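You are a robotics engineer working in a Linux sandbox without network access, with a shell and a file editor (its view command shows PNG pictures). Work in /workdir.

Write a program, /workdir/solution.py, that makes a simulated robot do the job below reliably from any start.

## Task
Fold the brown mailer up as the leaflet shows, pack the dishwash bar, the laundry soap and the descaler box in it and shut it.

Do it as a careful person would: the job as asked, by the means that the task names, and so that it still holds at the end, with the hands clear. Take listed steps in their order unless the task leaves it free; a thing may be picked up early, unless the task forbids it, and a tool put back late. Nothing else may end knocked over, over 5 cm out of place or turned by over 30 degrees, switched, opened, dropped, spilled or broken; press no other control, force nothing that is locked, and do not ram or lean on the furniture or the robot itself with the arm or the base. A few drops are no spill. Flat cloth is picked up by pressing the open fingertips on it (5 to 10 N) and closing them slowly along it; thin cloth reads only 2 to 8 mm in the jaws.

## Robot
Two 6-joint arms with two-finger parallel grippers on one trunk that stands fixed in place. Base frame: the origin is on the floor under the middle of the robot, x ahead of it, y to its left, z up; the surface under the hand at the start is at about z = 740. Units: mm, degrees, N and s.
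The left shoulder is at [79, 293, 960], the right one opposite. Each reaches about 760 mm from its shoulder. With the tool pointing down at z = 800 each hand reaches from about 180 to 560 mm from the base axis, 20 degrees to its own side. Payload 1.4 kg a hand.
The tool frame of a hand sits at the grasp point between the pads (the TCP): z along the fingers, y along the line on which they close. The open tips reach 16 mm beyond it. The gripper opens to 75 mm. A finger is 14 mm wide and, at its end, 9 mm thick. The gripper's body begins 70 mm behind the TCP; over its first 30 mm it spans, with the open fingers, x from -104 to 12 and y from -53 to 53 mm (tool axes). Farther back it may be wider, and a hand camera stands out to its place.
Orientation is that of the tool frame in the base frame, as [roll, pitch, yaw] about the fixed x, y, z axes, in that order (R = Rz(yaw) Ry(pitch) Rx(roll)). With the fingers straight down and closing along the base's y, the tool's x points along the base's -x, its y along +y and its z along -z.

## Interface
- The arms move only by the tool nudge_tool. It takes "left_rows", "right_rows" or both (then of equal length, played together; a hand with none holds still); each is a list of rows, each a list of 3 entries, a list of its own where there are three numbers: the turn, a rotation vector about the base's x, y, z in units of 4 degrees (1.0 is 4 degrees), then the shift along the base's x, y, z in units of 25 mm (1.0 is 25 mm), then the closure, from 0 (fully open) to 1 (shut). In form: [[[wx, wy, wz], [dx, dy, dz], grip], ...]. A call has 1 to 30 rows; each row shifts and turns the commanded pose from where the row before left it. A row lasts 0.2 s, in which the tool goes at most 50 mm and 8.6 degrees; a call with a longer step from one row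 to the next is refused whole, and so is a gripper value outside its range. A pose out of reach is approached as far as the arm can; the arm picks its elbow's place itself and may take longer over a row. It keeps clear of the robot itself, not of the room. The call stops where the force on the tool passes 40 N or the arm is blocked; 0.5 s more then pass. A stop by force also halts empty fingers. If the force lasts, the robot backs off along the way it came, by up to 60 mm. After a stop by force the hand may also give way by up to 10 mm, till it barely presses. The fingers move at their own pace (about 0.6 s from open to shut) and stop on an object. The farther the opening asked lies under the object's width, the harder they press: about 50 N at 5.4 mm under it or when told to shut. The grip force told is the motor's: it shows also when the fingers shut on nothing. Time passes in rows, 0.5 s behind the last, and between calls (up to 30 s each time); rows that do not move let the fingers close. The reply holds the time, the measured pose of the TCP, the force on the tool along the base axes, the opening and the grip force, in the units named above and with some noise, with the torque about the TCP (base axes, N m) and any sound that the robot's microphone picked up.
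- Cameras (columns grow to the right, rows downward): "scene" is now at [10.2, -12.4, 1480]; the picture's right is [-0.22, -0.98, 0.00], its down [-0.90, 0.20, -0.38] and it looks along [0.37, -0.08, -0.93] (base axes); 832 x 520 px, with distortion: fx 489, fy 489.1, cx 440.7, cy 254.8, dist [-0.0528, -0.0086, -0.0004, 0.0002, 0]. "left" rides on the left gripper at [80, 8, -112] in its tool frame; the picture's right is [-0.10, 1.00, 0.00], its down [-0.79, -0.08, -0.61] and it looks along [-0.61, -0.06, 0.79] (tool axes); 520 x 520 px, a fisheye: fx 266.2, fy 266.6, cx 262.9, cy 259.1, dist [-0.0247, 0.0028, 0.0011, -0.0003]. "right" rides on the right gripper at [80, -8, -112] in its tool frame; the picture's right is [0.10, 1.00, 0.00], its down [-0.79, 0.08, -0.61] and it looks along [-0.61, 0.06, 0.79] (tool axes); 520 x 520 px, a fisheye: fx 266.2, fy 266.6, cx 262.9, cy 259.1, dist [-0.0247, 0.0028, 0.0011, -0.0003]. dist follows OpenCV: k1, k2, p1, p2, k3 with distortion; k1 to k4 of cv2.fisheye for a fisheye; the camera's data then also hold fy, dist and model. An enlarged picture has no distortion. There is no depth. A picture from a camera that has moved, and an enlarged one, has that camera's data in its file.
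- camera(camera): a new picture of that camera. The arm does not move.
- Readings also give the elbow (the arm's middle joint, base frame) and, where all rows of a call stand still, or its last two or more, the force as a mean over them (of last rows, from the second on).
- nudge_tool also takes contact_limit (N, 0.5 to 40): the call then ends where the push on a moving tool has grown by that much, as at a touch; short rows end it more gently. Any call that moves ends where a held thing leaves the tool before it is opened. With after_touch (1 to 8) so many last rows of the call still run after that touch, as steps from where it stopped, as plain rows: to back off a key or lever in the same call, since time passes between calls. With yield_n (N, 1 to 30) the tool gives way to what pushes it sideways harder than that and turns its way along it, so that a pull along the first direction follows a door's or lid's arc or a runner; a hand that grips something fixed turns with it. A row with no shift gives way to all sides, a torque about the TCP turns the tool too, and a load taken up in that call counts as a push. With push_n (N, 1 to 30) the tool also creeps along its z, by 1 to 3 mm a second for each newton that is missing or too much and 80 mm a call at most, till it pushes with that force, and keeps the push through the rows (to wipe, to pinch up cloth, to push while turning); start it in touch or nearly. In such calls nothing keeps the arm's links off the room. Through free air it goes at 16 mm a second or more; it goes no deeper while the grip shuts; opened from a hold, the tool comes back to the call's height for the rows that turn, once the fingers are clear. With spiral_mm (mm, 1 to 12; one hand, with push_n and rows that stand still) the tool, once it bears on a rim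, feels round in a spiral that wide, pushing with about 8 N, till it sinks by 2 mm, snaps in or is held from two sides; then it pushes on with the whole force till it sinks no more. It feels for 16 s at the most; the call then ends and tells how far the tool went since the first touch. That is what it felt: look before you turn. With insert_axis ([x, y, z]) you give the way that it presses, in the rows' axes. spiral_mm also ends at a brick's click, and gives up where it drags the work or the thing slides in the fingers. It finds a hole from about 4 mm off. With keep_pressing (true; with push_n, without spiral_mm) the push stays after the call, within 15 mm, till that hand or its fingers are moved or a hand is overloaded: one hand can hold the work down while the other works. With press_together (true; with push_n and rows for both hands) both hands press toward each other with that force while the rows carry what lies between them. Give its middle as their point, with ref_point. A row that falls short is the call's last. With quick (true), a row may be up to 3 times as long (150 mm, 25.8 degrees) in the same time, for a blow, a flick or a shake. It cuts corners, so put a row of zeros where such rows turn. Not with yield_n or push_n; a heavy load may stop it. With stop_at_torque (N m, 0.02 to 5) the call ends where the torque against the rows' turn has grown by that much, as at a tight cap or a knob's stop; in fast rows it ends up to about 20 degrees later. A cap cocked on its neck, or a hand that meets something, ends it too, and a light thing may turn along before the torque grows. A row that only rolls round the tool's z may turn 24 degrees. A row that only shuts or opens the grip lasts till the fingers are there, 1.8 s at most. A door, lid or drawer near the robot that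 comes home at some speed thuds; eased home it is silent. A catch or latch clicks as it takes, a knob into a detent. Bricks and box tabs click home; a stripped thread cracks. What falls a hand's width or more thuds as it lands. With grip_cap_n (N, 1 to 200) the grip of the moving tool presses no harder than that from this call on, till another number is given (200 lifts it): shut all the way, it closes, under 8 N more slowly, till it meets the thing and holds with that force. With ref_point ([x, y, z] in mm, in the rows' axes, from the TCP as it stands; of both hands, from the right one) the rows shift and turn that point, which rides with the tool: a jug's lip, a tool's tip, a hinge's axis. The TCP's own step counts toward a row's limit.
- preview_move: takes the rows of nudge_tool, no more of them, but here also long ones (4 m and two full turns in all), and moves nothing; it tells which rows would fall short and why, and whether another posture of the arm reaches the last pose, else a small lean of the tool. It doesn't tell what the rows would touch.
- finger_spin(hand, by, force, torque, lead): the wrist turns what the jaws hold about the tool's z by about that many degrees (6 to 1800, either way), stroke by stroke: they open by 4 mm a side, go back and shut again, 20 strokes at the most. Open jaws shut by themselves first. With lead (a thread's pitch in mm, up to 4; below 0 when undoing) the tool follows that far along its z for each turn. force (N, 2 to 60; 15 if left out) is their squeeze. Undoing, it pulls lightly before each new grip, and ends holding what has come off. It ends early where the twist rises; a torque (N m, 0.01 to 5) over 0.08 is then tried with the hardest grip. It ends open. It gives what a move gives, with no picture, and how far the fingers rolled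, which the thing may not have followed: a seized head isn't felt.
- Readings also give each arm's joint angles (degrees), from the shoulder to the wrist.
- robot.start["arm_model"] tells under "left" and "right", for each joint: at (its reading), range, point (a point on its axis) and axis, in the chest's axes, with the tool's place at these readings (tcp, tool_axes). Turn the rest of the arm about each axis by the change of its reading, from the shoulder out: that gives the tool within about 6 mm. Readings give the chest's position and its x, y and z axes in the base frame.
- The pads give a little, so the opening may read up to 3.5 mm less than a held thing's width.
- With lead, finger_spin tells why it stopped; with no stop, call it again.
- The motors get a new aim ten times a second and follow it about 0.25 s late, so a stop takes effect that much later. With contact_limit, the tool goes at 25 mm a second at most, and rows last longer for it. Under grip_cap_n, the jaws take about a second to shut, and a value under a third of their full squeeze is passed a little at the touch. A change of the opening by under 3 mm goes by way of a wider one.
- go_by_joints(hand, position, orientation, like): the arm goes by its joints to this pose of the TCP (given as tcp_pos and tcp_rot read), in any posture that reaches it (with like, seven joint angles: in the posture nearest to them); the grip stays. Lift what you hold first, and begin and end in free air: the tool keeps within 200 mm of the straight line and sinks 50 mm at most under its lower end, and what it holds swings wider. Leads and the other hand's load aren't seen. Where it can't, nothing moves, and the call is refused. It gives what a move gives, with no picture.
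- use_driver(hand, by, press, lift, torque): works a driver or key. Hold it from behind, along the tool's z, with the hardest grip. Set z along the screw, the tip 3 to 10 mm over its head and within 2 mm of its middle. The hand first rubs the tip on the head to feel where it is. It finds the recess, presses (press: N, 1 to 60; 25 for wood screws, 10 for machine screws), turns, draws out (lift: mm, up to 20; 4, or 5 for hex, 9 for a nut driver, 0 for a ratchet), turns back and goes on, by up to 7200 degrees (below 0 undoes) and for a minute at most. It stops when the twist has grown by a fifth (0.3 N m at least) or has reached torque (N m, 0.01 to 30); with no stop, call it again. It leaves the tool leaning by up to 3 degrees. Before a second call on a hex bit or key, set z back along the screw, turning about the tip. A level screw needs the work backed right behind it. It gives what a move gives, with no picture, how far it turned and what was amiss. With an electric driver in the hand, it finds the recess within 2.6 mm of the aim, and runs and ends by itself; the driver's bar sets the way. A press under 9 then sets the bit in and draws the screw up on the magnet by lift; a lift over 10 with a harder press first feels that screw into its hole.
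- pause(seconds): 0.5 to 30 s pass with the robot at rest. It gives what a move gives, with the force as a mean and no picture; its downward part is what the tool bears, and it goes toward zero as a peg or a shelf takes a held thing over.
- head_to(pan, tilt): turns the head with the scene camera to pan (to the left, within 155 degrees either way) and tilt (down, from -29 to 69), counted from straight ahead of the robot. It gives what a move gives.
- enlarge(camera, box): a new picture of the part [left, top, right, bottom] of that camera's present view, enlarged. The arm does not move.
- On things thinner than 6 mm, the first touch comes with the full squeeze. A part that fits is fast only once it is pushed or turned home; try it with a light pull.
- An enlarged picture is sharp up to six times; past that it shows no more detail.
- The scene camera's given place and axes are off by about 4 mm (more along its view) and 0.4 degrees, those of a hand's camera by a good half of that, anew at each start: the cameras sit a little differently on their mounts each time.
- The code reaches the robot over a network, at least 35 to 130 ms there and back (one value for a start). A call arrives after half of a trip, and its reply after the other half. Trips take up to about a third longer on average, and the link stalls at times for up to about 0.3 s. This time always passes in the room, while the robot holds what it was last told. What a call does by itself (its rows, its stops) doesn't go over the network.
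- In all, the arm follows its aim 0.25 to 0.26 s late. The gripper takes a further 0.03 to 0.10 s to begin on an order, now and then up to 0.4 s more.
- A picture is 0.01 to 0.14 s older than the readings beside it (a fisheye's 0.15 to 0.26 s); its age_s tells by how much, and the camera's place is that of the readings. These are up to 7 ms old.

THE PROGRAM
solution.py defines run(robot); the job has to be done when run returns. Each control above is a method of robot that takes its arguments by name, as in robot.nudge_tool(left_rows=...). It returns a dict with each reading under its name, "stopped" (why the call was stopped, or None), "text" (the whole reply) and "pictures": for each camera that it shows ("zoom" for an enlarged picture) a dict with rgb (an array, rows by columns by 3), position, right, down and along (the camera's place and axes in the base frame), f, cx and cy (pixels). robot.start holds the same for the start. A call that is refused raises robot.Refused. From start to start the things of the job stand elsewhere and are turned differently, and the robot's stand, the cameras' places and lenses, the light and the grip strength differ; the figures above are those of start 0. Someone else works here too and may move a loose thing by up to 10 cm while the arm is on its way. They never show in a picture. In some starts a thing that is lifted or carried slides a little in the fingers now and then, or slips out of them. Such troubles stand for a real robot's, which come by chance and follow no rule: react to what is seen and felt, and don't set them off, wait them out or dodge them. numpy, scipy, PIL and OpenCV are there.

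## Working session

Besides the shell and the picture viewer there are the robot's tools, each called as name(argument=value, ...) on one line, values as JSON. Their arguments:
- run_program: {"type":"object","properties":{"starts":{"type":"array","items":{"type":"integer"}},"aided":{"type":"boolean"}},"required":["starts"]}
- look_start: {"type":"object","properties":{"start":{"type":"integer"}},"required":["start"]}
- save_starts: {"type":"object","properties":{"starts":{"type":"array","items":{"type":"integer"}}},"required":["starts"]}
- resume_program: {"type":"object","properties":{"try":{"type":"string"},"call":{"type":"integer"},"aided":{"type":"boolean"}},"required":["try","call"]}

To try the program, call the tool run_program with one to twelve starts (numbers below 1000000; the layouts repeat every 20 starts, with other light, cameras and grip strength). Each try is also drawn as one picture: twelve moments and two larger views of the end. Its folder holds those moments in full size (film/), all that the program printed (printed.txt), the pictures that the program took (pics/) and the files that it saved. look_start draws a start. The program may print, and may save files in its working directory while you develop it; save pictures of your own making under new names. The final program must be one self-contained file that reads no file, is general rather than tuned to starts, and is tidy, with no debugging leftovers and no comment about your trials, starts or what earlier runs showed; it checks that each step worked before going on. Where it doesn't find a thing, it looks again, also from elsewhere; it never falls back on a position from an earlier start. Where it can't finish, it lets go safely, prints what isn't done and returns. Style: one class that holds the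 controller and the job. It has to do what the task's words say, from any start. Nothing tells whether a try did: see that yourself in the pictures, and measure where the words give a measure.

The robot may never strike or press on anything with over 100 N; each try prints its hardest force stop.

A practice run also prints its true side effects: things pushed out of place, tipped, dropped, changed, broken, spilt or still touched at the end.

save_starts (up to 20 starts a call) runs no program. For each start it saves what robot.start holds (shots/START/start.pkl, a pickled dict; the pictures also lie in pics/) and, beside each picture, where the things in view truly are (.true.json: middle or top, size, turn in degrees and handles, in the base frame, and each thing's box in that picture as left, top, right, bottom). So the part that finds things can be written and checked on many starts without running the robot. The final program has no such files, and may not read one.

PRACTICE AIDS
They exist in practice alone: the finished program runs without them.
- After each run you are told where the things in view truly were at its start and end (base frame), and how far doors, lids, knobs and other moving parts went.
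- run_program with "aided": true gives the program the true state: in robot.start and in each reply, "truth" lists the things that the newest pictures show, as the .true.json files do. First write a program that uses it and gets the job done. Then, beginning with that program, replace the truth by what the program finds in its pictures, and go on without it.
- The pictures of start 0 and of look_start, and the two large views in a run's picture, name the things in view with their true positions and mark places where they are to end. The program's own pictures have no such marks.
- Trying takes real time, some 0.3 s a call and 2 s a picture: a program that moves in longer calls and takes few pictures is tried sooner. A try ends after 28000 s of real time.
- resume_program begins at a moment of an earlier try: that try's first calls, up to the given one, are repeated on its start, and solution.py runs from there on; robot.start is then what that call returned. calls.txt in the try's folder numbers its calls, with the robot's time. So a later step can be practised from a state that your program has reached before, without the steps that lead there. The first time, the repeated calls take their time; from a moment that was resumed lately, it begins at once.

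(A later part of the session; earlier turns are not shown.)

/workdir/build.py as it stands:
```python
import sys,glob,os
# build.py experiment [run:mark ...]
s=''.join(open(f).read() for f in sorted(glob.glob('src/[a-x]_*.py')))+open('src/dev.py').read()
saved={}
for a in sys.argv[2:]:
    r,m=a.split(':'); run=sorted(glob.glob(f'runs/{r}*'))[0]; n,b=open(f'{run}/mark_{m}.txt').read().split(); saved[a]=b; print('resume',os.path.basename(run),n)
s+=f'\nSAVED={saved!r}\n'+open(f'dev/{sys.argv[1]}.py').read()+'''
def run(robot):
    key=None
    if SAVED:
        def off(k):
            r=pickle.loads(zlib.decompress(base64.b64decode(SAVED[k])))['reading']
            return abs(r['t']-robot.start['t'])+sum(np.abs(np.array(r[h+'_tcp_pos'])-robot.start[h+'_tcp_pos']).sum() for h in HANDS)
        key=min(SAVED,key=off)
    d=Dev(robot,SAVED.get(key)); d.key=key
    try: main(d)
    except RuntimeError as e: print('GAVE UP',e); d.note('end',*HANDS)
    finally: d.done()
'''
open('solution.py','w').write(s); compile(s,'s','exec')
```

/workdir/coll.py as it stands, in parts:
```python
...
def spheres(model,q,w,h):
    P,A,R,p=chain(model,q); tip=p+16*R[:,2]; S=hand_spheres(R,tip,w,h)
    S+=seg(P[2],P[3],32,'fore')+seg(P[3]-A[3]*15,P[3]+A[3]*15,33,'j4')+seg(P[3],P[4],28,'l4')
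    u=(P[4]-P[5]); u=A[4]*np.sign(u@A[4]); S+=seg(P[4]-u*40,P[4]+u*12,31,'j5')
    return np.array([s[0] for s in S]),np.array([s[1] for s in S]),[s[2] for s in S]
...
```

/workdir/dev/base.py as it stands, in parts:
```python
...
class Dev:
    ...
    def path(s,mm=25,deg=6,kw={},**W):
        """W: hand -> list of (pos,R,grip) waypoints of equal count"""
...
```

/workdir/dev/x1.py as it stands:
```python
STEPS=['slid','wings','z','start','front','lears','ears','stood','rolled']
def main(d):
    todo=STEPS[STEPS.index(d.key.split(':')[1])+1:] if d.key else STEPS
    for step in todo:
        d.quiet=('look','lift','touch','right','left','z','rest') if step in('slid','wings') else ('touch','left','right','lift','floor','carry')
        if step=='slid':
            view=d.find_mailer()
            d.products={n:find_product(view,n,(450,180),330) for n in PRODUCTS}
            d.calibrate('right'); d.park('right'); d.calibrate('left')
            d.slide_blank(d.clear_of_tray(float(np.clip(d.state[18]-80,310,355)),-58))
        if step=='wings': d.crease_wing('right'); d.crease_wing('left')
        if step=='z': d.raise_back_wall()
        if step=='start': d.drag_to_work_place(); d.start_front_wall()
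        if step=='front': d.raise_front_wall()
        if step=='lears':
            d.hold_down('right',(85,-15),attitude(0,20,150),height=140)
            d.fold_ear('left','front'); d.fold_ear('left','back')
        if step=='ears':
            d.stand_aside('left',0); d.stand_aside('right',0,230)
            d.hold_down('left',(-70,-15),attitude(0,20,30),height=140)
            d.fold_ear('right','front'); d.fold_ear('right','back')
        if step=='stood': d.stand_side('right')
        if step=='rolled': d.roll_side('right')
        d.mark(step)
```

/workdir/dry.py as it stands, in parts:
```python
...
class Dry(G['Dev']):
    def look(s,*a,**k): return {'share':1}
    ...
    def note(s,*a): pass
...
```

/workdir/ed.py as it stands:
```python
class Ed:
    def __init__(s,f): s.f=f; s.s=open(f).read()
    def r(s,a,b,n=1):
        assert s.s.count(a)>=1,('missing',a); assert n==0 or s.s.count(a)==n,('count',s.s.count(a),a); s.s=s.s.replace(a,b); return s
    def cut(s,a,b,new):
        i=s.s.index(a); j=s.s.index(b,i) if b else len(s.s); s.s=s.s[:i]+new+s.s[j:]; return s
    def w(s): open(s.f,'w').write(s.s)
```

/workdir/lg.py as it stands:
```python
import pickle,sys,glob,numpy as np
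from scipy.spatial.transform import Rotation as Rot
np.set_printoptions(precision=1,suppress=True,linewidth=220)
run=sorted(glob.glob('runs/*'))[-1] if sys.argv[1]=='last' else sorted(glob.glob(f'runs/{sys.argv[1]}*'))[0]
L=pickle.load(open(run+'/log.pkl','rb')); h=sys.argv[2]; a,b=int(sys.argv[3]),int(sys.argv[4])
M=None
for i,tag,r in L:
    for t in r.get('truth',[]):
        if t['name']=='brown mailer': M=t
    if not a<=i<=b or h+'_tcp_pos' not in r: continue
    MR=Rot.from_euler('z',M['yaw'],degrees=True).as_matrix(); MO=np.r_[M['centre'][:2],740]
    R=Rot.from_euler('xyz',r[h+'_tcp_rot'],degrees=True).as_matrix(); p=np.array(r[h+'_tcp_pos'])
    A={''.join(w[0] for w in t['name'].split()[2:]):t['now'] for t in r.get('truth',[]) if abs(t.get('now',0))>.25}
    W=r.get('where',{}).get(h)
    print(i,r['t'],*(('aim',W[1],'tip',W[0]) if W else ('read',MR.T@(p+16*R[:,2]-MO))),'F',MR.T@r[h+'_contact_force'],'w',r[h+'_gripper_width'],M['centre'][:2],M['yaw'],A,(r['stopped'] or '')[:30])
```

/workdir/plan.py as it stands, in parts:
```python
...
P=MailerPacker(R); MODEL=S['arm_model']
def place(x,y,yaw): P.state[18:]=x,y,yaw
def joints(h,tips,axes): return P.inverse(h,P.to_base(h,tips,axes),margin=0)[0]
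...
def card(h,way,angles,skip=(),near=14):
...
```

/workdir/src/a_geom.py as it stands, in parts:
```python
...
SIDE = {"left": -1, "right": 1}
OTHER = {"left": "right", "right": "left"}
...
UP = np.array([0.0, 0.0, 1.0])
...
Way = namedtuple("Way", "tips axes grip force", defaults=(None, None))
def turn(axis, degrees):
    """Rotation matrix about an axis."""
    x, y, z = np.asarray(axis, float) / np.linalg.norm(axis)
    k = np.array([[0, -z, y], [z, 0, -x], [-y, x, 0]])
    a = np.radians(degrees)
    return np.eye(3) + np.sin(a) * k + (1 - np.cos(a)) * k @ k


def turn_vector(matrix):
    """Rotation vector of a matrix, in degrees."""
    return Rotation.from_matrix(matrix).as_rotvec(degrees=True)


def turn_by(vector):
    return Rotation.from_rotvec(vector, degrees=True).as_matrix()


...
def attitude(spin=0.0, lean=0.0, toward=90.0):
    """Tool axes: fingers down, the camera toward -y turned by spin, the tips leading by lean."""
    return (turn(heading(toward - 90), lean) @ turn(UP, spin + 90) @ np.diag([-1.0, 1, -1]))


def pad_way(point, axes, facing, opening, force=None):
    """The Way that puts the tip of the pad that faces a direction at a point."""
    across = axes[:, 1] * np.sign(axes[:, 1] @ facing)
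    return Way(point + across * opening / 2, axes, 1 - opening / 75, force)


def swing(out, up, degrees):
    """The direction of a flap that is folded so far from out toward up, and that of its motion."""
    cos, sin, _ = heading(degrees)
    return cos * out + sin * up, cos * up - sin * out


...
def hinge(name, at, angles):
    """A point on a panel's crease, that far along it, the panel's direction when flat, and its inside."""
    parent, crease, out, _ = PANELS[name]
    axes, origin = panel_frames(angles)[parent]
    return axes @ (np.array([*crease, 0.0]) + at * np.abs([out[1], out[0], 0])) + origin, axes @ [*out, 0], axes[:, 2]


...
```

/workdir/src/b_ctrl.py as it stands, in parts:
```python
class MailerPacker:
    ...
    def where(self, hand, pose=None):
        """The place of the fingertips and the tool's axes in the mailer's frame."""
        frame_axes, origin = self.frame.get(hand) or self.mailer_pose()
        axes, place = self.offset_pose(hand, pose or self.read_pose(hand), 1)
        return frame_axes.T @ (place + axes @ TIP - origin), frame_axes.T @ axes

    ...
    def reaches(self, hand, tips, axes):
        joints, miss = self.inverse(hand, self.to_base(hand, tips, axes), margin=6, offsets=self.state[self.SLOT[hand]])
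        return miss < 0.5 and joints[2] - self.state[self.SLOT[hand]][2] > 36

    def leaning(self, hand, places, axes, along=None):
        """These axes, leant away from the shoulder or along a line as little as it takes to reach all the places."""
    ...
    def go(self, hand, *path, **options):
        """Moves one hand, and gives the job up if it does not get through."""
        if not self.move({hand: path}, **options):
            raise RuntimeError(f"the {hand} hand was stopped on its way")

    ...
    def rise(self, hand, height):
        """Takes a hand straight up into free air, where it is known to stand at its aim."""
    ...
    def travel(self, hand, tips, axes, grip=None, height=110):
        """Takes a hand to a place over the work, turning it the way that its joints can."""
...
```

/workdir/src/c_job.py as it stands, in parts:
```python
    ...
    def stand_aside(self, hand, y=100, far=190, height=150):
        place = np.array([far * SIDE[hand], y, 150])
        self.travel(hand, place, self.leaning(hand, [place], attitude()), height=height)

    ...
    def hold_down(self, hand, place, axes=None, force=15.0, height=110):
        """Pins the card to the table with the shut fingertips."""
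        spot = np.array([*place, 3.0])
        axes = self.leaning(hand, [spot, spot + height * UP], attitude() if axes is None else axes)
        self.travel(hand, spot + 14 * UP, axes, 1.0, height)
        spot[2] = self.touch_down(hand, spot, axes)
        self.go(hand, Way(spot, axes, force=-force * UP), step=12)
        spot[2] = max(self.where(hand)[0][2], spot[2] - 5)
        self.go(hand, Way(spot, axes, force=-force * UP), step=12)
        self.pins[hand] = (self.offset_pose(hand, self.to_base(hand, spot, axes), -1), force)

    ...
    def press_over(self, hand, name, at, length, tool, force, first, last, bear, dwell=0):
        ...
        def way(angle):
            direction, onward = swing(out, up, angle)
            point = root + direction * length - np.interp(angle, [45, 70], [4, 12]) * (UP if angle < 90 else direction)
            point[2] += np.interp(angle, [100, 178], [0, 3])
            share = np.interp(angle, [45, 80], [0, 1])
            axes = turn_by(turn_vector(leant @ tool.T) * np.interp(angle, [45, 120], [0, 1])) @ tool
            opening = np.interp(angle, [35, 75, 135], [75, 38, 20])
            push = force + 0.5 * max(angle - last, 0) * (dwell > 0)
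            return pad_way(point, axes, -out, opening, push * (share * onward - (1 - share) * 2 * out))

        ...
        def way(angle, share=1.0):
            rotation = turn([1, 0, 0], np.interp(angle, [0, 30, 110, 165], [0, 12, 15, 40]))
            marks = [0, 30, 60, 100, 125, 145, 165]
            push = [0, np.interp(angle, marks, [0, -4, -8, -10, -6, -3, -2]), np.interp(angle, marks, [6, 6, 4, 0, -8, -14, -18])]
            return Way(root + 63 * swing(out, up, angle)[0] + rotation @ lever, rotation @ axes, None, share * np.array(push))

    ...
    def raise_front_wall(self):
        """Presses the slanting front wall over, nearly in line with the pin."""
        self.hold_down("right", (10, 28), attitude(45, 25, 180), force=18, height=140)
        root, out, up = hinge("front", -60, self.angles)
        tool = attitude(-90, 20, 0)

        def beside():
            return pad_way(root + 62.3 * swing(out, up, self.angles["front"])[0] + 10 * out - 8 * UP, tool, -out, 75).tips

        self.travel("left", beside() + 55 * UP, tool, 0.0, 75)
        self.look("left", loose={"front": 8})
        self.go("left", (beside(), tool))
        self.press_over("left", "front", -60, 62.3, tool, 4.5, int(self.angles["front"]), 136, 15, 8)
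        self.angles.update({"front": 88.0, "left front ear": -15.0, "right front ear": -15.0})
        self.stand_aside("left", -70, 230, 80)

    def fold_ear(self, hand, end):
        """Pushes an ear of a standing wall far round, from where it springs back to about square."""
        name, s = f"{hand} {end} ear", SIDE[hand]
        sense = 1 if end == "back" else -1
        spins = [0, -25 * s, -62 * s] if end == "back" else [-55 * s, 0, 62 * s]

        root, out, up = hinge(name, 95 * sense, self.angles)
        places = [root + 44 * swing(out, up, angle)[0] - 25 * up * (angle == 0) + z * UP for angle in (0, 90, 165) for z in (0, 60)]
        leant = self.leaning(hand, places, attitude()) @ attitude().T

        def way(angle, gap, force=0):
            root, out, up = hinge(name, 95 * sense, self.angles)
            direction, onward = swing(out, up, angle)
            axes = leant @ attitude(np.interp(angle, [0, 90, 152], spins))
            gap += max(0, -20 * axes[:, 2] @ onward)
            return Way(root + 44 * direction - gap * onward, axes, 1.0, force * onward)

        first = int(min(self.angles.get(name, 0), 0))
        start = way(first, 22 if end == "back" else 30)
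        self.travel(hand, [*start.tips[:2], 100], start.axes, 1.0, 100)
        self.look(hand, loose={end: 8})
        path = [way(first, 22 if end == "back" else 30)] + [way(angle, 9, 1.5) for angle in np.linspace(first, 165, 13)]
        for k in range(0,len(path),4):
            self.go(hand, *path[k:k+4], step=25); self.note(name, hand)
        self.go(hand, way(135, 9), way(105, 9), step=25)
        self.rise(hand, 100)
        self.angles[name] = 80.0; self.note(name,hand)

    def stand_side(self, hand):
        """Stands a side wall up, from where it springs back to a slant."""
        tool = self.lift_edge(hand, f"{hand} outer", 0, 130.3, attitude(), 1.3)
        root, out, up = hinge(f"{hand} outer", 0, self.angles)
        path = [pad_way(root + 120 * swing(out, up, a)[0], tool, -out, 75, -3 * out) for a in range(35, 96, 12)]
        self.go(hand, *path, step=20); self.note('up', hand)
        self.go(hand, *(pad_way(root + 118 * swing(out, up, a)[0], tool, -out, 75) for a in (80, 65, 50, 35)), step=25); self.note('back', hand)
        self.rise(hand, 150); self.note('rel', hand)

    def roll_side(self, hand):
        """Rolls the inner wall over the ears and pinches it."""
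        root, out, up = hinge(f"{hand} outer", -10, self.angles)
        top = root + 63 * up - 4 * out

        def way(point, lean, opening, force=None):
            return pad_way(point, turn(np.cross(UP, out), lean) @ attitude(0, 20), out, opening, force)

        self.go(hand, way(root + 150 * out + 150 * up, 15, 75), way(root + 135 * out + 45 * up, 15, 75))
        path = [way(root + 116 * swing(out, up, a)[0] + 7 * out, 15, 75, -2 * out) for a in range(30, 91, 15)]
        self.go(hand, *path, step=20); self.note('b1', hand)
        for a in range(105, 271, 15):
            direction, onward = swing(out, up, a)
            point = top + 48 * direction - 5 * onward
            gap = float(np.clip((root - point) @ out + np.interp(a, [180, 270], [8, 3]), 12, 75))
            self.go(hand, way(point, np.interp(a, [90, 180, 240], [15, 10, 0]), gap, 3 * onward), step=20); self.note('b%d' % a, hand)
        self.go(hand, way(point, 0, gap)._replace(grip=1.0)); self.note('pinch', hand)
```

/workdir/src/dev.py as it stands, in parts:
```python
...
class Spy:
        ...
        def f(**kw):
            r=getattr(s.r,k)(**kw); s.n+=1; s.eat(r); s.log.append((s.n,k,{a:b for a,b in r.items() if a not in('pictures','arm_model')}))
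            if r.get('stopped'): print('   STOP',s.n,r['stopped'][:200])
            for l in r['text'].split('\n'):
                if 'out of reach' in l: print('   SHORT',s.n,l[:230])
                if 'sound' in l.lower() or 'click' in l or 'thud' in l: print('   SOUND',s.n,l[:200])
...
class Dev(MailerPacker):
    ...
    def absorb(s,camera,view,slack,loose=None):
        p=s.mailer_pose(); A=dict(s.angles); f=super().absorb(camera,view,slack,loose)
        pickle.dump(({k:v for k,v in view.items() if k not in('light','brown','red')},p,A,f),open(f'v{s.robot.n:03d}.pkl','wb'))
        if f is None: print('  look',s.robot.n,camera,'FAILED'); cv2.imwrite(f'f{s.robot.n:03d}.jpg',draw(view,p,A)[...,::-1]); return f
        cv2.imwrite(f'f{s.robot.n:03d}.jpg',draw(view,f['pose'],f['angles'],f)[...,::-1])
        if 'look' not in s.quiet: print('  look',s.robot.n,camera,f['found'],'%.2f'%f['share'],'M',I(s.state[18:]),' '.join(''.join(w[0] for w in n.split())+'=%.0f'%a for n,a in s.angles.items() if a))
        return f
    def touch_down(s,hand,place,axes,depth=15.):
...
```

View /workdir/runs/059_start17/film/11_270s.png

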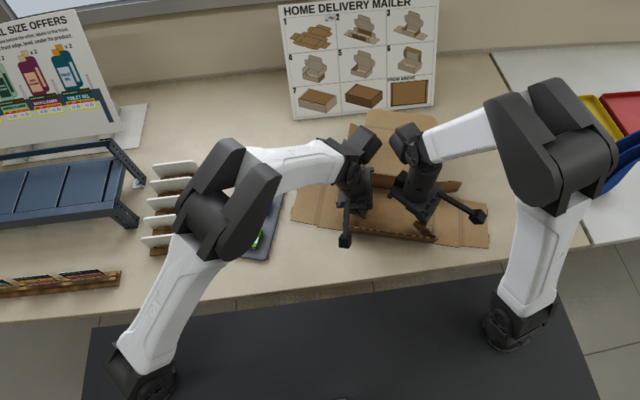

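```bash
cd /workdir && python3 lg.py 059 left 79 83 | cut -c1-230; cat > tmp/p4.py <<'E'
import sys; sys.path.insert(0,'/workdir')
from plan import *
import itertools
rec=[]
def ways(f,*a):
    rec.clear(); P.go=lambda h,*p,**k: rec.extend(p); P.travel=lambda *a,**k:None; P.look=lambda *a,**k:None; P.rise=lambda *a:None; P.note=lambda *a:None
    A=dict(P.angles); f(*a); P.angles=A; return [Way(*w) for w in rec]
base={'back':76,'lid':-78,'front':85,'right wing':90,'left wing':90}
for worker in('right','left'):
    pinner=OTHER[worker]; s=SIDE[pinner]; res=[]
    place(364,-180,-100); P.angles=dict(base,**{f'{worker} back ear':-17})
    W=ways(P.fold_ear,worker,'front')+ways(P.fold_ear,worker,'back')
    W=[W[i] for i in (7,11,13,23,27,29)]
    J=[coll.spheres(MODEL[worker],joints(worker,w.tips,w.axes),0,worker) for w in W]
    ears={f'{pinner} back ear':95,f'{pinner} front ear':95} if worker=='right' else {f'{pinner} back ear':-17}
    for px,py,spin,lean,tw in itertools.product((40,55,70,85,140),(-25,-10,5),(0,30,60),(15,25),(0,30,60)):
        if px==140 and (py!=-10 or spin): continue
        pin=Way(np.array([s*px,py,3.]),attitude(s*spin,lean,tw if s<0 else 180-tw),1.)
        if not P.reaches(pinner,pin.tips,pin.axes): continue
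        cd=min(card(pinner,pin,{**base,**ears,'back':b,'front':f},skip=('floor',f'{pinner} outer',f'{pinner} top')) for b,f in((74,80),(90,92)))
        if cd[0]<6: continue
        a,ra,_=coll.spheres(MODEL[pinner],joints(pinner,pin.tips,pin.axes),0,pinner)
        c=min(round((np.linalg.norm(a[:,None]-b[None],axis=2)-ra[:,None]-rb[None]).min()) for b,rb,_ in J)
        res.append((c,cd[0],s*px,py,s*spin,lean,tw))
    res.sort(reverse=True); print(pinner,[r for r in res if abs(r[2])==140][:3]); print([r for r in res if abs(r[2])<140][:7])
E
time python3 tmp/p4.py
```

```text
79 106.0 aim [-56.5 215.2  13.6] tip [-99.  208.8   6.1] F [-7.  -1.4  2.6] w 75.1 [319.0, -192.0] -63.0 {'llw': 5.7, 'rlw': 95.6} 
80 107.1 aim [-49.8 214.3  39.7] tip [-91.4 209.2  29.8] F [-10.2  -1.    2.1] w 75.1 [319.0, -192.0] -63.0 {'llw': 31.6, 'rlw': 95.6} 
81 110.0 aim [-50.8 204.9  11.6] tip [-60.3 205.2  26.3] F [-10.7   0.2  25.4] w 21.8 [319.0, -193.0] -63.0 {'llw': 119.5, 'rlw': 95.6, 'rbe': 0.3} 
82 111.2 read [-82.5 198.4  39.9] F [-4.6 -2.2  1.4] w 20.4 [319.0, -193.0] -63.0 {'llw': 86.6, 'rlw': 95.6, 'rbe': 0.3} stopped in row 4 (left hand): 
83 112.4 aim [-127.   205.    86.5] tip [-123.2  206.2   85.7] F [ 2.3  1.9 -0.8] w 20.3 [319.0, -193.0] -63.0 {'rlw': 95.6, 'llw': 60.1, 'rbe': 0.3} 
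left [(104, 24, -140, -10, 0, 25, 0), (97, 25, -140, -10, 0, 25, 30), (87, 26, -140, -10, 0, 15, 0)]
[(9, 10, -55, 5, -30, 25, 30), (6, 8, -55, -25, 0, 15, 30), (3, 6, -55, 5, 0, 25, 60), (-1, 12, -55, -25, -30, 15, 0), (-1, 7, -40, -25, -30, 25, 0), (-4, 11, -40, 5, -30, 25, 30), (-8, 9, -40, -25, 0, 15, 30)]
right [(112, 12, 140, -10, 0, 25, 0), (104, 25, 140, -10, 0, 25, 30), (96, 8, 140, -10, 0, 15, 0)]
[(53, 7, 85, -10, 0, 25, 30), (52, 14, 85, -25, 0, 25, 30), (41, 12, 85, 5, 0, 25, 60), (39, 16, 85, -10, 0, 25, 60), (39, 13, 70, -25, 0, 25, 30), (39, 12, 85, -25, 0, 15, 30), (39, 8, 70, -10, 0, 25, 30)]
real	0m32.777s
user	0m28.244s
sys	0m3.242s
```

```bash
cd /workdir && cat > tmp/edit1.py <<'E'
import sys; sys.path.insert(0,'/workdir')
from ed import Ed
e=Ed('src/c_job.py')
e.r("np.interp(angle, [35, 75, 135], [75, 38, 20])","np.interp(angle, [35, 75, 135, 165], [75, 42, 34, 22])")
e.r('''    def fold_ear(self, hand, end):''','''    def fold_ears(self, hand):
        s = SIDE[hand]
        self.stand_aside(hand, 0, 230)
        self.hold_down(OTHER[hand], (-130 * s, -10), attitude(0, 25, 90 - 90 * s), force=20, height=140)
        self.fold_ear(hand, "front")
        self.fold_ear(hand, "back")

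    def fold_ear(self, hand, end):''')
e.r("[-55 * s, 0, 62 * s]","[-55 * s, 0, 20 * s]")
e.r('''        self.angles.update({"front": 88.0, "left front ear": -15.0, "right front ear": -15.0})''','''        self.angles.update({"front": 85.0, "left front ear": -8.0, "right front ear": -8.0})''')
e.r('''self.look(hand, loose={end: 8})''','''self.look(hand, loose={end: 8, name: 8})''')
e.r('''    def roll_side(''','''    def hold_back_wall(self, hand):
        """Grasps an ear of the back wall and sets it on the floor, which holds that wall upright."""
        name = f"{hand} back ear"

        def place(angle):
            root, out, up = hinge(name, 102, {**self.angles, "back": angle})
            return root + 40 * swing(out, up, self.angles[name])[0]

        axes = self.leaning(hand, [place(75), place(75) + 60 * UP], attitude(0, 10), np.array([0, 1, 0]))
        self.travel(hand, place(75) + 60 * UP, axes, 0.4, 130)
        self.look(hand, loose={"back": 8, name: 8})
        slant = self.angles["back"]
        self.go(hand, (place(slant), axes))
        self.go(hand, (place(slant), axes, 1.0)); self.note('grasp', hand)
        if self.reading[f"{hand}_gripper_width"] < 0.8:
            raise RuntimeError("the ear is not in the jaws")
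        tips = self.where(hand)[0] - place(slant)
        self.go(hand, *(Way(tips + place(min(angle, 92)), turn([1, 0, 0], angle - slant) @ axes, None, -force * UP)
                        for angle, force in ((85, 4), (96, 10), (96, 15))), step=15); self.note('held', hand)
        self.angles["back"] = 92.0

    def roll_side(''')
e.r('''        self.go(hand, way(root + 150 * out + 150 * up, 15, 75), way(root + 135 * out + 45 * up, 15, 75))''','''        self.go(hand, way(root + 150 * out + 150 * up, 15, 75))
        self.look(hand, slack=8, loose={f"{hand} outer": 8})
        self.go(hand, way(root + 135 * out + 45 * up, 15, 75))''')
e.r('''        self.rise(hand, 150); self.note('rel', hand)''','''        self.rise(hand, 150); self.note('rel', hand)
        self.angles.update({f"{hand} outer": 35.0, f"{hand} top": 14.0, f"{hand} inner": 2.0})''')
e.w()
e=Ed('dev/x1.py')
e.cut("        if step=='lears':","        if step=='rolled'",'''        if step=='ears': d.fold_ears('left'); d.fold_ears('right')
        if step=='stood': d.hold_down('left',(-52,-20),attitude(0,20,40),force=18); d.stand_side('right')
        if step=='held': d.hold_back_wall('left')
''').r("'lears','ears','stood','rolled'","'ears','stood','held','rolled'")
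e.w()
E
python3 tmp/edit1.py && python3 build.py x1 059_start17:start && python3 dry.py 24 && python3 build.py x1 059_start17:start
```

```text
resume 059_start17 137
dry 059_start17:start
  mark front 208.8
  mark ears 267.6
  mark stood 293.8
  mark held 300.0
  mark rolled 316.0
resume 059_start17 137
```

resume_program(try="059_start17", call=137, aided=true)

```text
start 17: the program ran to its end; ended at 233 s after 27 calls; force stops 1, the hardest at 41 N; side effects: parcel right side is still touched; picture: runs/060_start17/film.png
truly, at the start (base frame, mm): brown mailer middle [333.0, -169.0, 741.0], turned -89.0 degrees; dishwash bar middle [358.0, 175.0, 752.0], turned -110.0 degrees; brown mailer inside top [337.0, -169.0, 743.0], turned -89.0 degrees; laundry soap middle [439.0, 151.0, 752.0], turned -107.0 degrees; descaler box middle [520.0, 127.0, 752.0], turned -103.0 degrees; brown mailer back wall middle [431.0, -168.0, 741.0], turned to -0.0 degrees (shut 90.0, open 0.0); brown mailer front wall middle [235.0, -170.0, 741.0], turned to 0.0 degrees (shut 90.0, open 0.0); brown mailer right outer wall middle [334.0, -309.0, 741.0], turned to 0.0 degrees (shut 90.0, open 0.0); brown mailer right back ear middle [431.0, -303.0, 741.0], turned to 0.0 degrees (shut 90.0, open 0.0); brown mailer right wall top middle [335.0, -344.0, 741.0], turned to 0.0 degrees (shut 90.0, open 0.0); brown mailer left outer wall middle [331.0, -29.0, 741.0], turned to 0.0 degrees (shut 90.0, open 0.0); brown mailer right front ear middle [238.0, -305.0, 741.0], turned to 0.0 degrees (shut 90.0, open 0.0); brown mailer left inner wall middle [330.0, 40.0, 741.0], turned to 0.0 degrees (shut 90.0, open 0.0); brown mailer left back ear middle [428.0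, -33.0, 741.0], turned to 0.0 degrees (shut 90.0, open 0.0); brown mailer lid middle [527.0, -167.0, 741.0], turned to -0.0 degrees (shut 90.0, open 0.0); brown mailer left wall top middle [331.0, 6.0, 741.0], turned to 0.0 degrees (shut 90.0, open 0.0)
truly, at the end (base frame, mm): brown mailer middle [425.0, -189.0, 742.0], turned -99.0 degrees; dishwash bar middle [358.0, 175.0, 752.0], turned -110.0 degrees; brown mailer inside top [429.0, -190.0, 743.0], turned -99.0 degrees; laundry soap middle [439.0, 151.0, 752.0], turned -107.0 degrees; descaler box middle [520.0, 127.0, 752.0], turned -103.0 degrees; brown mailer right front ear middle [309.0, -306.0, 749.0], turned to 0.0 degrees (shut 90.0, open 0.0); brown mailer right outer wall middle [402.0, -327.0, 741.0], turned to -0.0 degrees (shut 90.0, open 0.0); brown mailer right wall top middle [397.0, -361.0, 741.0], turned to 0.4 degrees (shut 90.0, open 0.0); brown mailer right inner wall middle [391.0, -395.0, 742.0], turned to -0.0 degrees (shut 90.0, open 0.0); brown mailer left front ear middle [353.0, -40.0, 749.0], turned to 0.8 degrees (shut 90.0, open 0.0); brown mailer right back ear middle [482.0, -335.0, 769.0], turned to -0.6 degrees (shut 90.0, open 0.0); brown mailer front wall middle [330.0, -173.0, 749.0], turned to 14.2 degrees (shut 90.0, open 0.0); brown mailer left outer wall middle [448.0, -51.0, 742.0], turned to 0.1 degrees (shut 90.0, open 0.0); brown mailer back wall middle [504.0, -202.0, 770.0], turned to 64.5 degrees (shut 90.0, open 0.0); brown mailer left wall top middle [454.0, -16.0, 742.0], turned to 0.1 degrees (shut 90.0, open 0.0); brown mailer left inner wall middle [459.0, 17.0, 742.0], turned to 0.0 degrees (shut 90.0, open 0.0)
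truly, parts that move: brown mailer back wall turns from 90 (shut) to 0 (open) degrees: -0 at the start, -0.1 to 139.6 on the way, 64.5 at the end; brown mailer front wall turns from 90 (shut) to 0 (open) degrees: 0 at the start, 0 to 46.5 on the way, 14.2 at the end; brown mailer right outer wall turns from 90 (shut) to 0 (open) degrees: 0 at the start, 0 to 0.2 on the way, -0 at the end; brown mailer right back ear turns from 90 (shut) to 0 (open) degrees: 0 at the start, -7.1 to 0.2 on the way, -0.6 at the end; brown mailer right wall top turns from 90 (shut) to 0 (open) degrees: 0 at the start, 0 to 0.4 on the way, 0.4 at the end; brown mailer left outer wall turns from 90 (shut) to 0 (open) degrees: 0 at the start, 0 to 1.6 on the way, 0.1 at the end; brown mailer right front ear turns from 90 (shut) to 0 (open) degrees: 0 at the start, 0 to 0 on the way, 0 at the end; brown mailer left inner wall turns from 90 (shut) to 0 (open) degrees: 0 at the start, 0 to 0 on the way, 0 at the end
  look 143 left 102 0.65 M 373,-187,-97 rw=92 lw=83 b=69 l=-83 lbe=-18 rbe=-18 f=23
145 front l:-60,-10,46 lag2,-1,2 F-4,-4,2 w33.5 r:21,15,42 lag-5,18,19 F1,-1,1 w0.0 lfe=1 rlw=90 fw=20 rbe=-1 l=-63 bw=64 lbe=-1 M=(426,-189,-99,0)
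146 front 141 l:-62,-7,41 lag3,-1,2 F-2,-2,2 w31.3 
147 front 146 l:-65,-6,34 lag2,-1,1 F1,0,0 w29.7 
148 front 151 l:-69,-6,27 lag2,0,1 F0,1,1 w28.1 
149 front 156 l:-73,-9,20 lag2,1,2 F-1,-1,1 w25.6 
150 front 161 l:-75,-14,14 lag3,2,5 F1,-1,4 w23.0 fw=17 M=(425,-189,-99,0)
151 front 166 l:-76,-15,11 lag7,8,11 F-1,-2,8 w21.7 fw=12 M=(426,-189,-99,0)
MARK front 154 t 222.4 lfe=1 rlw=90 fw=14 rbe=-1 l=-65 bw=64 lbe=-1 M=(425,-189,-99,0)
  look 162 left FAILED
  look 163 scene FAILED
  look 164 left FAILED
GAVE UP the mailer is not seen as it should be
164 end l:-145,-106,97 lag-1,0,-3 F2,3,0 w0.1 r:132,-12,1 lag-16,-11,14 F0,0,19 w0.0
```

```bash
cd /workdir && cat > tmp/p3.py <<'E'
import sys; sys.path.insert(0,'/workdir')
from plan import *
import itertools
A=dict(back=74,lid=-78,**{'right wing':92,'left wing':92})
def push(angle,at,tool):
    root,out,up=hinge('front',at,{}); d,on=swing(out,up,angle)
    leant=turn(np.cross(UP,out),20)@tool
    axes=turn_by(turn_vector(leant@tool.T)*np.interp(angle,[45,120],[0,1]))@tool
    return pad_way(root+d*62-12*(UP if angle<90 else d),axes,-out,np.interp(angle,[35,75,135,165],[75,42,34,22]))
res=[]; place(364,-180,-99); at=-60
PW={pl:[push(a,at,attitude(-90,pl,0)) for a in(60,100,135,150)] for pl in(20,28)}
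J={pl:[coll.spheres(MODEL['left'],joints('left',w.tips,w.axes),75*(1-w.grip),'left') for w in PW[pl]] for pl in PW}
for px,py,spin,lean,tw in itertools.product((10,30),(10,25,40),(45,70,90,110),(15,25,33),(150,180,210)):
    pin=Way(np.array([px,py,3.]),attitude(spin,lean,tw),1.)
    if not P.reaches('right',pin.tips,pin.axes): continue
    cd=min(card('right',pin,{**A,'front':f,'back':b},skip=('floor',))[0] for f,b in ((30,74),(150,88)))
    if cd<9: continue
    a,ra,_=coll.spheres(MODEL['right'],joints('right',pin.tips,pin.axes),0,'right')
    for pl in J:
        c=min(round((np.linalg.norm(a[:,None]-b[None],axis=2)-ra[:,None]-rb[None]).min()) for b,rb,_ in J[pl])
        res.append((c,cd,pl,px,py,spin,lean,tw))
res.sort(reverse=True)
for px in(10,30): print([r for r in res if r[3]==px][:7])
print([P.reaches('left',w.tips,w.axes) for pl in PW for w in PW[pl]])
E
time python3 tmp/p3.py
```

```text
[(26, 11, 28, 10, 25, 45, 33, 150), (22, 10, 28, 10, 25, 70, 25, 180), (16, 10, 20, 10, 25, 70, 25, 180), (15, 11, 20, 10, 25, 45, 33, 150), (12, 9, 28, 10, 40, 70, 25, 150), (11, 10, 28, 10, 10, 70, 15, 210), (10, 14, 28, 10, 40, 70, 33, 150)]
[(38, 11, 28, 30, 25, 45, 33, 150), (30, 10, 28, 30, 25, 70, 25, 180), (28, 11, 20, 30, 25, 45, 33, 150), (22, 10, 20, 30, 25, 70, 25, 180), (20, 9, 28, 30, 40, 70, 25, 150), (18, 10, 28, 30, 10, 70, 15, 210), (16, 14, 28, 30, 40, 70, 33, 150)]
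[np.True_, np.True_, np.True_, np.True_, np.True_, np.True_, np.True_, np.True_]
real	0m15.232s
user	0m13.830s
sys	0m1.392s
```

```bash
cd /workdir && sed -i 's/itertools.product((10,30),(10,25,40),(45,70,90,110),(15,25,33),(150,180,210))/itertools.product((10,35),(15,25),(-70,-55,20,35,50,65),(18,28,36),(120,140,160,180))/; s/for px in(10,30)/for px in(10,35)/' tmp/p3.py && python3 tmp/p3.py
```

```text
[(33, 9, 28, 10, 25, 50, 36, 160), (28, 13, 28, 10, 15, 65, 36, 180), (26, 10, 28, 10, 25, 35, 36, 140), (23, 9, 20, 10, 25, 50, 36, 160), (21, 9, 28, 10, 15, 50, 28, 160), (20, 14, 28, 10, 15, 65, 28, 180), (20, 13, 20, 10, 15, 65, 36, 180)]
[(48, 9, 28, 35, 25, 50, 36, 160), (44, 10, 28, 35, 25, 35, 36, 140), (40, 13, 28, 35, 15, 65, 36, 180), (36, 9, 20, 35, 25, 50, 36, 160), (35, 9, 28, 35, 15, 50, 28, 160), (32, 14, 28, 35, 15, 65, 28, 180), (32, 10, 20, 35, 25, 35, 36, 140)]
[np.True_, np.True_, np.True_, np.True_, np.True_, np.True_, np.True_, np.True_]
```

```bash
cd /workdir && python3 - <<'E'
from ed import Ed
e=Ed('src/c_job.py')
e.r('(10, 28), attitude(45, 25, 180), force=18','(32, 18), attitude(60, 35, 175), force=21').r('tool = attitude(-90, 20, 0)','tool = attitude(-90, 26, 0)')
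e.r('''        spot[2] = self.touch_down(hand, spot, axes)
''','''        spot[2] = self.touch_down(hand, spot, axes)
        if spot[2] > 14:
            raise RuntimeError("something is in the way of the hand that is to hold the mailer")
''')
e.w()
e=Ed('src/dev.py')
e.r("if 'look' not in s.quiet: print(","if 'look' not in s.quiet or f['share']<.72: print(")
e.w()
e=Ed('dev/x1.py')
e.cut("        d.quiet=","        if step=='slid'","        d.quiet=('look','lift','touch','right','left','z','rest','floor','carry','front','up','back','rel')\n")
e.w()
E
python3 build.py x1 059_start17:start && python3 dry.py 24 && python3 build.py x1
```

```text
resume 059_start17 137
dry 059_start17:start
  mark front 209.4
  mark ears 268.6
  mark stood 294.8
  mark held 301.0
  mark rolled 317.0
```

run_program(starts=[14,17], aided=true)

```text
start 14: the program ran to its end; ended at 240 s after 159 calls; force stops 2, the hardest at 47 N; side effects: parcel right side is still touched; picture: runs/061_start14/film.png
truly, at the start (base frame, mm): brown mailer middle [324.0, -141.0, 741.0], turned -85.0 degrees; dishwash bar middle [511.0, 231.0, 752.0], turned 101.0 degrees; brown mailer inside top [328.0, -141.0, 743.0], turned -85.0 degrees; laundry soap middle [428.0, 210.0, 752.0], turned 104.0 degrees; descaler box middle [346.0, 190.0, 752.0], turned 107.0 degrees; brown mailer left outer wall middle [312.0, -2.0, 741.0], turned to 0.0 degrees (shut 90.0, open 0.0); brown mailer back wall middle [422.0, -132.0, 741.0], turned to -0.0 degrees (shut 90.0, open 0.0); brown mailer front wall middle [227.0, -150.0, 741.0], turned to 0.0 degrees (shut 90.0, open 0.0); brown mailer left wall top middle [309.0, 33.0, 741.0], turned to 0.0 degrees (shut 90.0, open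 0.0); brown mailer left back ear middle [409.0, 2.0, 741.0], turned to 0.0 degrees (shut 90.0, open 0.0); brown mailer left front ear middle [216.0, -15.0, 741.0], turned to -0.0 degrees (shut 90.0, open 0.0); bath cleaner card middle [246.0, 574.0, 778.0], turned -90.0 degrees; shelf divider middle [310.0, 397.0, 775.0], turned 0.0 degrees; brown mailer left inner wall middle [306.0, 67.0, 741.0], turned to 0.0 degrees (shut 90.0, open 0.0); shelf divider middle [360.0, 397.0, 775.0], turned 0.0 degrees; brown mailer right outer wall middle [336.0, -280.0, 741.0], turned to 0.0 degrees (shut 90.0, open 0.0)
truly, at the end (base frame, mm): brown mailer middle [370.0, -152.0, 741.0], turned -105.0 degrees; dishwash bar middle [511.0, 231.0, 752.0], turned 101.0 degrees; brown mailer inside top [374.0, -154.0, 743.0], turned -105.0 degrees; laundry soap middle [428.0, 210.0, 752.0], turned 104.0 degrees; descaler box middle [346.0, 190.0, 752.0], turned 107.0 degrees; brown mailer right outer wall middle [333.0, -287.0, 741.0], turned to -0.0 degrees (shut 90.0, open 0.0); brown mailer right wall top middle [324.0, -321.0, 741.0], turned to 0.1 degrees (shut 90.0, open 0.0); brown mailer right inner wall middle [315.0, -354.0, 742.0], turned to 0.1 degrees (shut 90.0, open 0.0); brown mailer right front ear middle [244.0, -257.0, 754.0], turned to 0.1 degrees (shut 90.0, open 0.0); brown mailer right back ear middle [412.0, -304.0, 768.0], turned to -0.8 degrees (shut 90.0, open 0.0); brown mailer left front ear middle [316.0, 2.0, 755.0], turned to 0.8 degrees (shut 90.0, open 0.0); brown mailer front wall middle [279.0, -127.0, 755.0], turned to 25.2 degrees (shut 90.0, open 0.0); brown mailer back wall middle [448.0, -174.0, 770.0], turned to 63.6 degrees (shut 90.0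, open 0.0); brown mailer left outer wall middle [408.0, -18.0, 742.0], turned to -0.0 degrees (shut 90.0, open 0.0); brown mailer left wall top middle [417.0, 16.0, 742.0], turned to 0.3 degrees (shut 90.0, open 0.0); brown mailer right lid wing middle [502.0, -290.0, 815.0], turned to 89.2 degrees (shut 90.0, open 0.0)
truly, parts that move: brown mailer left outer wall turns from 90 (shut) to 0 (open) degrees: 0 at the start, 0 to 1.9 on the way, -0 at the end; brown mailer back wall turns from 90 (shut) to 0 (open) degrees: -0 at the start, -0.1 to 139.2 on the way, 63.6 at the end; brown mailer front wall turns from 90 (shut) to 0 (open) degrees: 0 at the start, 0 to 53.2 on the way, 25.2 at the end; brown mailer left wall top turns from 90 (shut) to 0 (open) degrees: 0 at the start, 0 to 0.4 on the way, 0.3 at the end; brown mailer left back ear turns from 90 (shut) to 0 (open) degrees: 0 at the start, -6.6 to 0.1 on the way, -0.4 at the end; brown mailer left front ear turns from 90 (shut) to 0 (open) degrees: -0 at the start, -0 to 0.9 on the way, 0.8 at the end; brown mailer left inner wall turns from 90 (shut) to 0 (open) degrees: 0 at the start, 0 to 0.3 on the way, 0.2 at the end; brown mailer right outer wall turns from 90 (shut) to 0 (open) degrees: 0 at the start, 0 to 0.6 on the way, -0 at the end
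MARK slid 30 t 42.9 M=(319,-125,-63,0)
MARK wings 77 t 110.8 rlw=94 llw=94 M=(320,-122,-64,0)
   STOP 96 stopped in row 3 (right hand): the force on the tool passed its limit at 47 N (the readings are from after the stop); the commanded pose is now the measured one
  look 101 right FAILED
MARK z 103 t 153.1 low=1 bw=70 lbe=-1 rbe=-1 rlw=89 l=-74 llw=94 M=(295,-142,-65,0)
MARK start 132 t 192.7 low=1 bw=65 fw=25 lfe=1 rbe=-1 rlw=89 l=-70 llw=94 M=(360,-149,-100,0)
   STOP 140 stopped in row 7 (right hand): the force on the tool passed its limit at 40 N (the readings are from after the stop); the commanded pose is now the measured one
MARK front 149 t 227.8 bw=64 fw=25 lfe=1 rbe=-1 rlw=89 l=-69 llw=94 M=(373,-150,-106,0)
  look 157 left FAILED
  look 158 scene FAILED
  look 159 left FAILED
GAVE UP the mailer is not seen as it should be
159 end l:-141,-109,101 lag3,-2,1 F1,1,-1 w0.1 r:130,-10,2 lag-20,-9,12 F-1,-1,16 w0.0 M=(370,-152,-105,0)

start 17: the program ran to its end; ended at 155 s after 110 calls; force stops 1, the hardest at 49 N; side effects: parcel lid is still touched; parcel right dust is still touched; picture: runs/061_start17/film.png
truly, at the start (base frame, mm): brown mailer middle [333.0, -169.0, 741.0], turned -89.0 degrees; dishwash bar middle [358.0, 175.0, 752.0], turned -110.0 degrees; brown mailer inside top [337.0, -169.0, 743.0], turned -89.0 degrees; laundry soap middle [439.0, 151.0, 752.0], turned -107.0 degrees; descaler box middle [520.0, 127.0, 752.0], turned -103.0 degrees; brown mailer back wall middle [431.0, -168.0, 741.0], turned to -0.0 degrees (shut 90.0, open 0.0); brown mailer front wall middle [235.0, -170.0, 741.0], turned to 0.0 degrees (shut 90.0, open 0.0); brown mailer right outer wall middle [334.0, -309.0, 741.0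], turned to 0.0 degrees (shut 90.0, open 0.0); brown mailer right back ear middle [431.0, -303.0, 741.0], turned to 0.0 degrees (shut 90.0, open 0.0); brown mailer right wall top middle [335.0, -344.0, 741.0], turned to 0.0 degrees (shut 90.0, open 0.0); brown mailer left outer wall middle [331.0, -29.0, 741.0], turned to 0.0 degrees (shut 90.0, open 0.0); brown mailer right front ear middle [238.0, -305.0, 741.0], turned to 0.0 degrees (shut 90.0, open 0.0); brown mailer left inner wall middle [330.0, 40.0, 741.0], turned to 0.0 degrees (shut 90.0, open 0.0); brown mailer left back ear middle [428.0, -33.0, 741.0], turned to 0.0 degrees (shut 90.0, open 0.0); brown mailer lid middle [527.0, -167.0, 741.0], turned to -0.0 degrees (shut 90.0, open 0.0); brown mailer left wall top middle [331.0, 6.0, 741.0], turned to 0.0 degrees (shut 90.0, open 0.0)
truly, at the end (base frame, mm): brown mailer middle [284.0, -211.0, 741.0], turned -63.0 degrees; dishwash bar middle [358.0, 175.0, 752.0], turned -110.0 degrees; brown mailer inside top [287.0, -209.0, 743.0], turned -63.0 degrees; laundry soap middle [439.0, 151.0, 752.0], turned -107.0 degrees; descaler box middle [520.0, 127.0, 752.0], turned -103.0 degrees; brown mailer right back ear middle [383.0, -297.0, 776.0], turned to -53.5 degrees (shut 90.0, open 0.0); brown mailer right lid wing middle [388.0, -267.0, 808.0], turned to 88.6 degrees (shut 90.0, open 0.0); brown mailer right outer wall middle [347.0, -335.0, 742.0], turned to 0.2 degrees (shut 90.0, open 0.0); brown mailer right wall top middle [363.0, -366.0, 742.0], turned to -0.0 degrees (shut 90.0, open 0.0); brown mailer left lid wing middle [300.0, -95.0, 808.0], turned to 94.5 degrees (shut 90.0, open 0.0); brown mailer back wall middle [317.0, -193.0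, 755.0], turned to 155.0 degrees (shut 90.0, open 0.0); brown mailer lid middle [348.0, -178.0, 785.0], turned to -140.0 degrees (shut 90.0, open 0.0); brown mailer left back ear middle [271.0, -79.0, 776.0], turned to -53.5 degrees (shut 90.0, open 0.0); brown mailer right inner wall middle [379.0, -397.0, 742.0], turned to -0.0 degrees (shut 90.0, open 0.0); brown mailer right front ear middle [259.0, -375.0, 742.0], turned to 0.2 degrees (shut 90.0, open 0.0); brown mailer tuck flap middle [428.0, -137.0, 809.0], turned to 0.1 degrees (shut 90.0, open 0.0)
truly, parts that move: brown mailer back wall turns from 90 (shut) to 0 (open) degrees: -0 at the start, -0 to 155 on the way, 155 at the end; brown mailer front wall turns from 90 (shut) to 0 (open) degrees: 0 at the start, 0 to 0.1 on the way, 0.1 at the end; brown mailer right outer wall turns from 90 (shut) to 0 (open) degrees: 0 at the start, 0 to 0.4 on the way, 0.2 at the end; brown mailer right back ear turns from 90 (shut) to 0 (open) degrees: 0 at the start, -53.5 to 0.2 on the way, -53.5 at the end; brown mailer right wall top turns from 90 (shut) to 0 (open) degrees: 0 at the start, 0 to 0 on the way, -0 at the end; brown mailer left outer wall turns from 90 (shut) to 0 (open) degrees: 0 at the start, 0 to 0.2 on the way, -0 at the end; brown mailer right front ear turns from 90 (shut) to 0 (open) degrees: 0 at the start, 0 to 0.2 on the way, 0.2 at the end; brown mailer left inner wall turns from 90 (shut) to 0 (open) degrees: 0 at the start, 0 to 0 on the way, -0 at the end
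MARK slid 40 t 52.3 M=(320,-193,-61,0)
MARK wings 87 t 117.0 rlw=93 llw=95 M=(321,-194,-62,0)
   STOP 110 stopped in row 4 (right hand): the force on the tool passed its limit at 49 N (the readings are from after the stop); the commanded pose is now the measured one
GAVE UP the right hand was stopped on its way
110 end l:-100,-21,149 lag0,0,0 F-1,0,0 w0.0 r:89,1,40 lag0,0,0 F-1,-6,20 w2.3 bw=155 rbe=-53 lbe=-53 l=-140 rlw=89 llw=94 M=(284,-211,-63,0)
```

```bash
cd /workdir && python3 lg.py 061_start14 right 134 143 | sed 's/{.*}//' | cut -c1-160; python3 lg.py 061_start14 right 93 98 | sed "s/'l[lb][we]': [-0-9.]*,*//g" | cut -c1-200;  python3 lg.py 061_start17 right 105 110 | sed "s/'l[lb][we]': [-0-9.]*,*//g" | cut -c1-200
```

```text
134 197.4 aim [32. 18.  0.] tip [30.6 17.4  5.4] F [ 4.  -1.5 11.7] w 0.0 [360.0, -149.0] -100.0  
135 198.7 aim [54.9  8.3 -8.4] tip [34.4 17.4  4.1] F [-1.9  0.2 12.7] w 0.0 [360.0, -149.0] -100.0  
136 199.5 aim [54.9  8.3 -9.7] tip [34.3 17.6  3.8] F [-1.3 -0.2 17.2] w 0.0 [360.0, -149.0] -100.0  
137 201.0 aim [55.5  4.4 -9.9] tip [34.3 16.4  3.9] F [-2.6  1.3 16. ] w 0.0 [360.0, -149.0] -100.0  
139 202.3 aim [57.1  6.3 -9.6] tip [35.9 18.1  4.2] F [-1.4  1.6 16. ] w 0.0 [360.0, -149.0] -100.0  
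140 204.4 aim [33.1 20.5  7. ] tip [33.1 20.5  7. ] F [-0.5  1.6  2.7] w 0.0 [373.0, -149.0] -106.0  stopped in row 7 (right hand):
141 206.4 aim [57.7 -1.5 -9.7] tip [36.8 15.2  2.5] F [-0.4  2.  22. ] w 0.0 [373.0, -150.0] -106.0  
142 207.8 aim [57.8 -3.1 -9.7] tip [36.9 15.   2.2] F [-0.4  1.1 24. ] w 0.0 [373.0, -150.0] -106.0  
143 209.2 aim [57.9 -4.  -9.7] tip [36.9 15.   2.2] F [-1.7  3.  24.9] w 0.0 [373.0, -149.0] -106.0  
93 133.9 aim [93.4 20.7 71.8] tip [97.7 59.8 78.7] F [ 2.1  8.7 -1.1] w 1.6 [321.0, -127.0] -65.0 {'rlw': 90.3, 'bw': 114.6, 'l': -98.8, } 
94 136.1 aim [93.4 20.7 71.8] tip [93.7 38.3 77.8] F [-0.8  4.   6.7] w 1.6 [295.0, -135.0] -66.0 {'rlw': 89.2, 'l': -100.0, 'bw': 111.2, } 
95 137.2 aim [93.  11.1 63.9] tip [93.5 22.7 70.8] F [-0.9  2.8  5.8] w 1.6 [295.0, -135.0] -66.0 {'rlw': 89.5,  'l': -113.3, 'bw': 128.4} 
96 138.9 aim [92.4 14.7 64.6] tip [92.4 14.7 64.6] F [-0.5 -0.6  7.9] w 1.6 [295.0, -135.0] -66.0 {'rlw': 88.6, 'rbe': -6.6,  'l': -118.7, 'bw': 139.2, } stopped in row 3 (right hand):
97 147.6 read [94.7 47.7 68.4] F [0.4 0.9 5.4] w 1.6 [295.0, -135.0] -66.0 {'rlw': 88.6, 'rbe': -5.6,  'l': -117.0, 'bw': 137.8, } 
98 150.7 aim [96.9 93.1 82.6] tip [96.7 82.6 80. ] F [-0.2 -3.1 -0.1] w 1.6 [295.0, -142.0] -65.0 {'rlw': 89.0, 'rbe': -0.9, 'l': -73.7, 'bw': 75.9,   'low': 0.8} 
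105 140.7 aim [89.7 29.1 73.2] tip [98.3 68.6 74.5] F [0.4 4.5 7. ] w 1.8 [318.0, -199.0] -64.0 {'rlw': 90.5, 'bw': 102.5, 'l': -87.7} 
106 142.7 aim [89.7 29.1 73.2] tip [91.2 41.3 73.1] F [ 0.6  1.9 10.5] w 2.1 [283.0, -211.0] -63.0 {'rlw': 89.2, 'l': -89.3, 'bw': 97.8, } 
107 143.4 aim [89.6 22.9 66.4] tip [90.7 25.  68. ] F [ 1.1  2.  11.5] w 2.1 [283.0, -211.0] -63.0 {'rlw': 89.5,  'l': -105.4, 'bw': 115.6} 
108 144.8 aim [86.4 -1.5 41.6] tip [88.2  0.7 47.1] F [-1.5 -4.2 33.7] w 1.9 [283.0, -211.0] -63.0 {'rlw': 89.4, 'rbe': -8.0,  'l': -126.6, 'bw': 142.0, } 
109 153.4 read [96.4 43.2 44.9] F [ 0.3 -2.2 13.1] w 1.9 [283.0, -211.0] -63.0 {'rlw': 89.2, 'rbe': -43.0,  'l': -137.9, 'bw': 151.8, } 
110 154.8 aim [89.4  0.9 39.9] tip [89.4  0.9 39.9] F [-0.7 -5.7 20.5] w 2.3 [284.0, -211.0] -63.0 {'rbe': -53.4, 'rlw': 88.6,  'bw': 154.9, 'l': -140.0, } stopped in row 4 (right hand):
```

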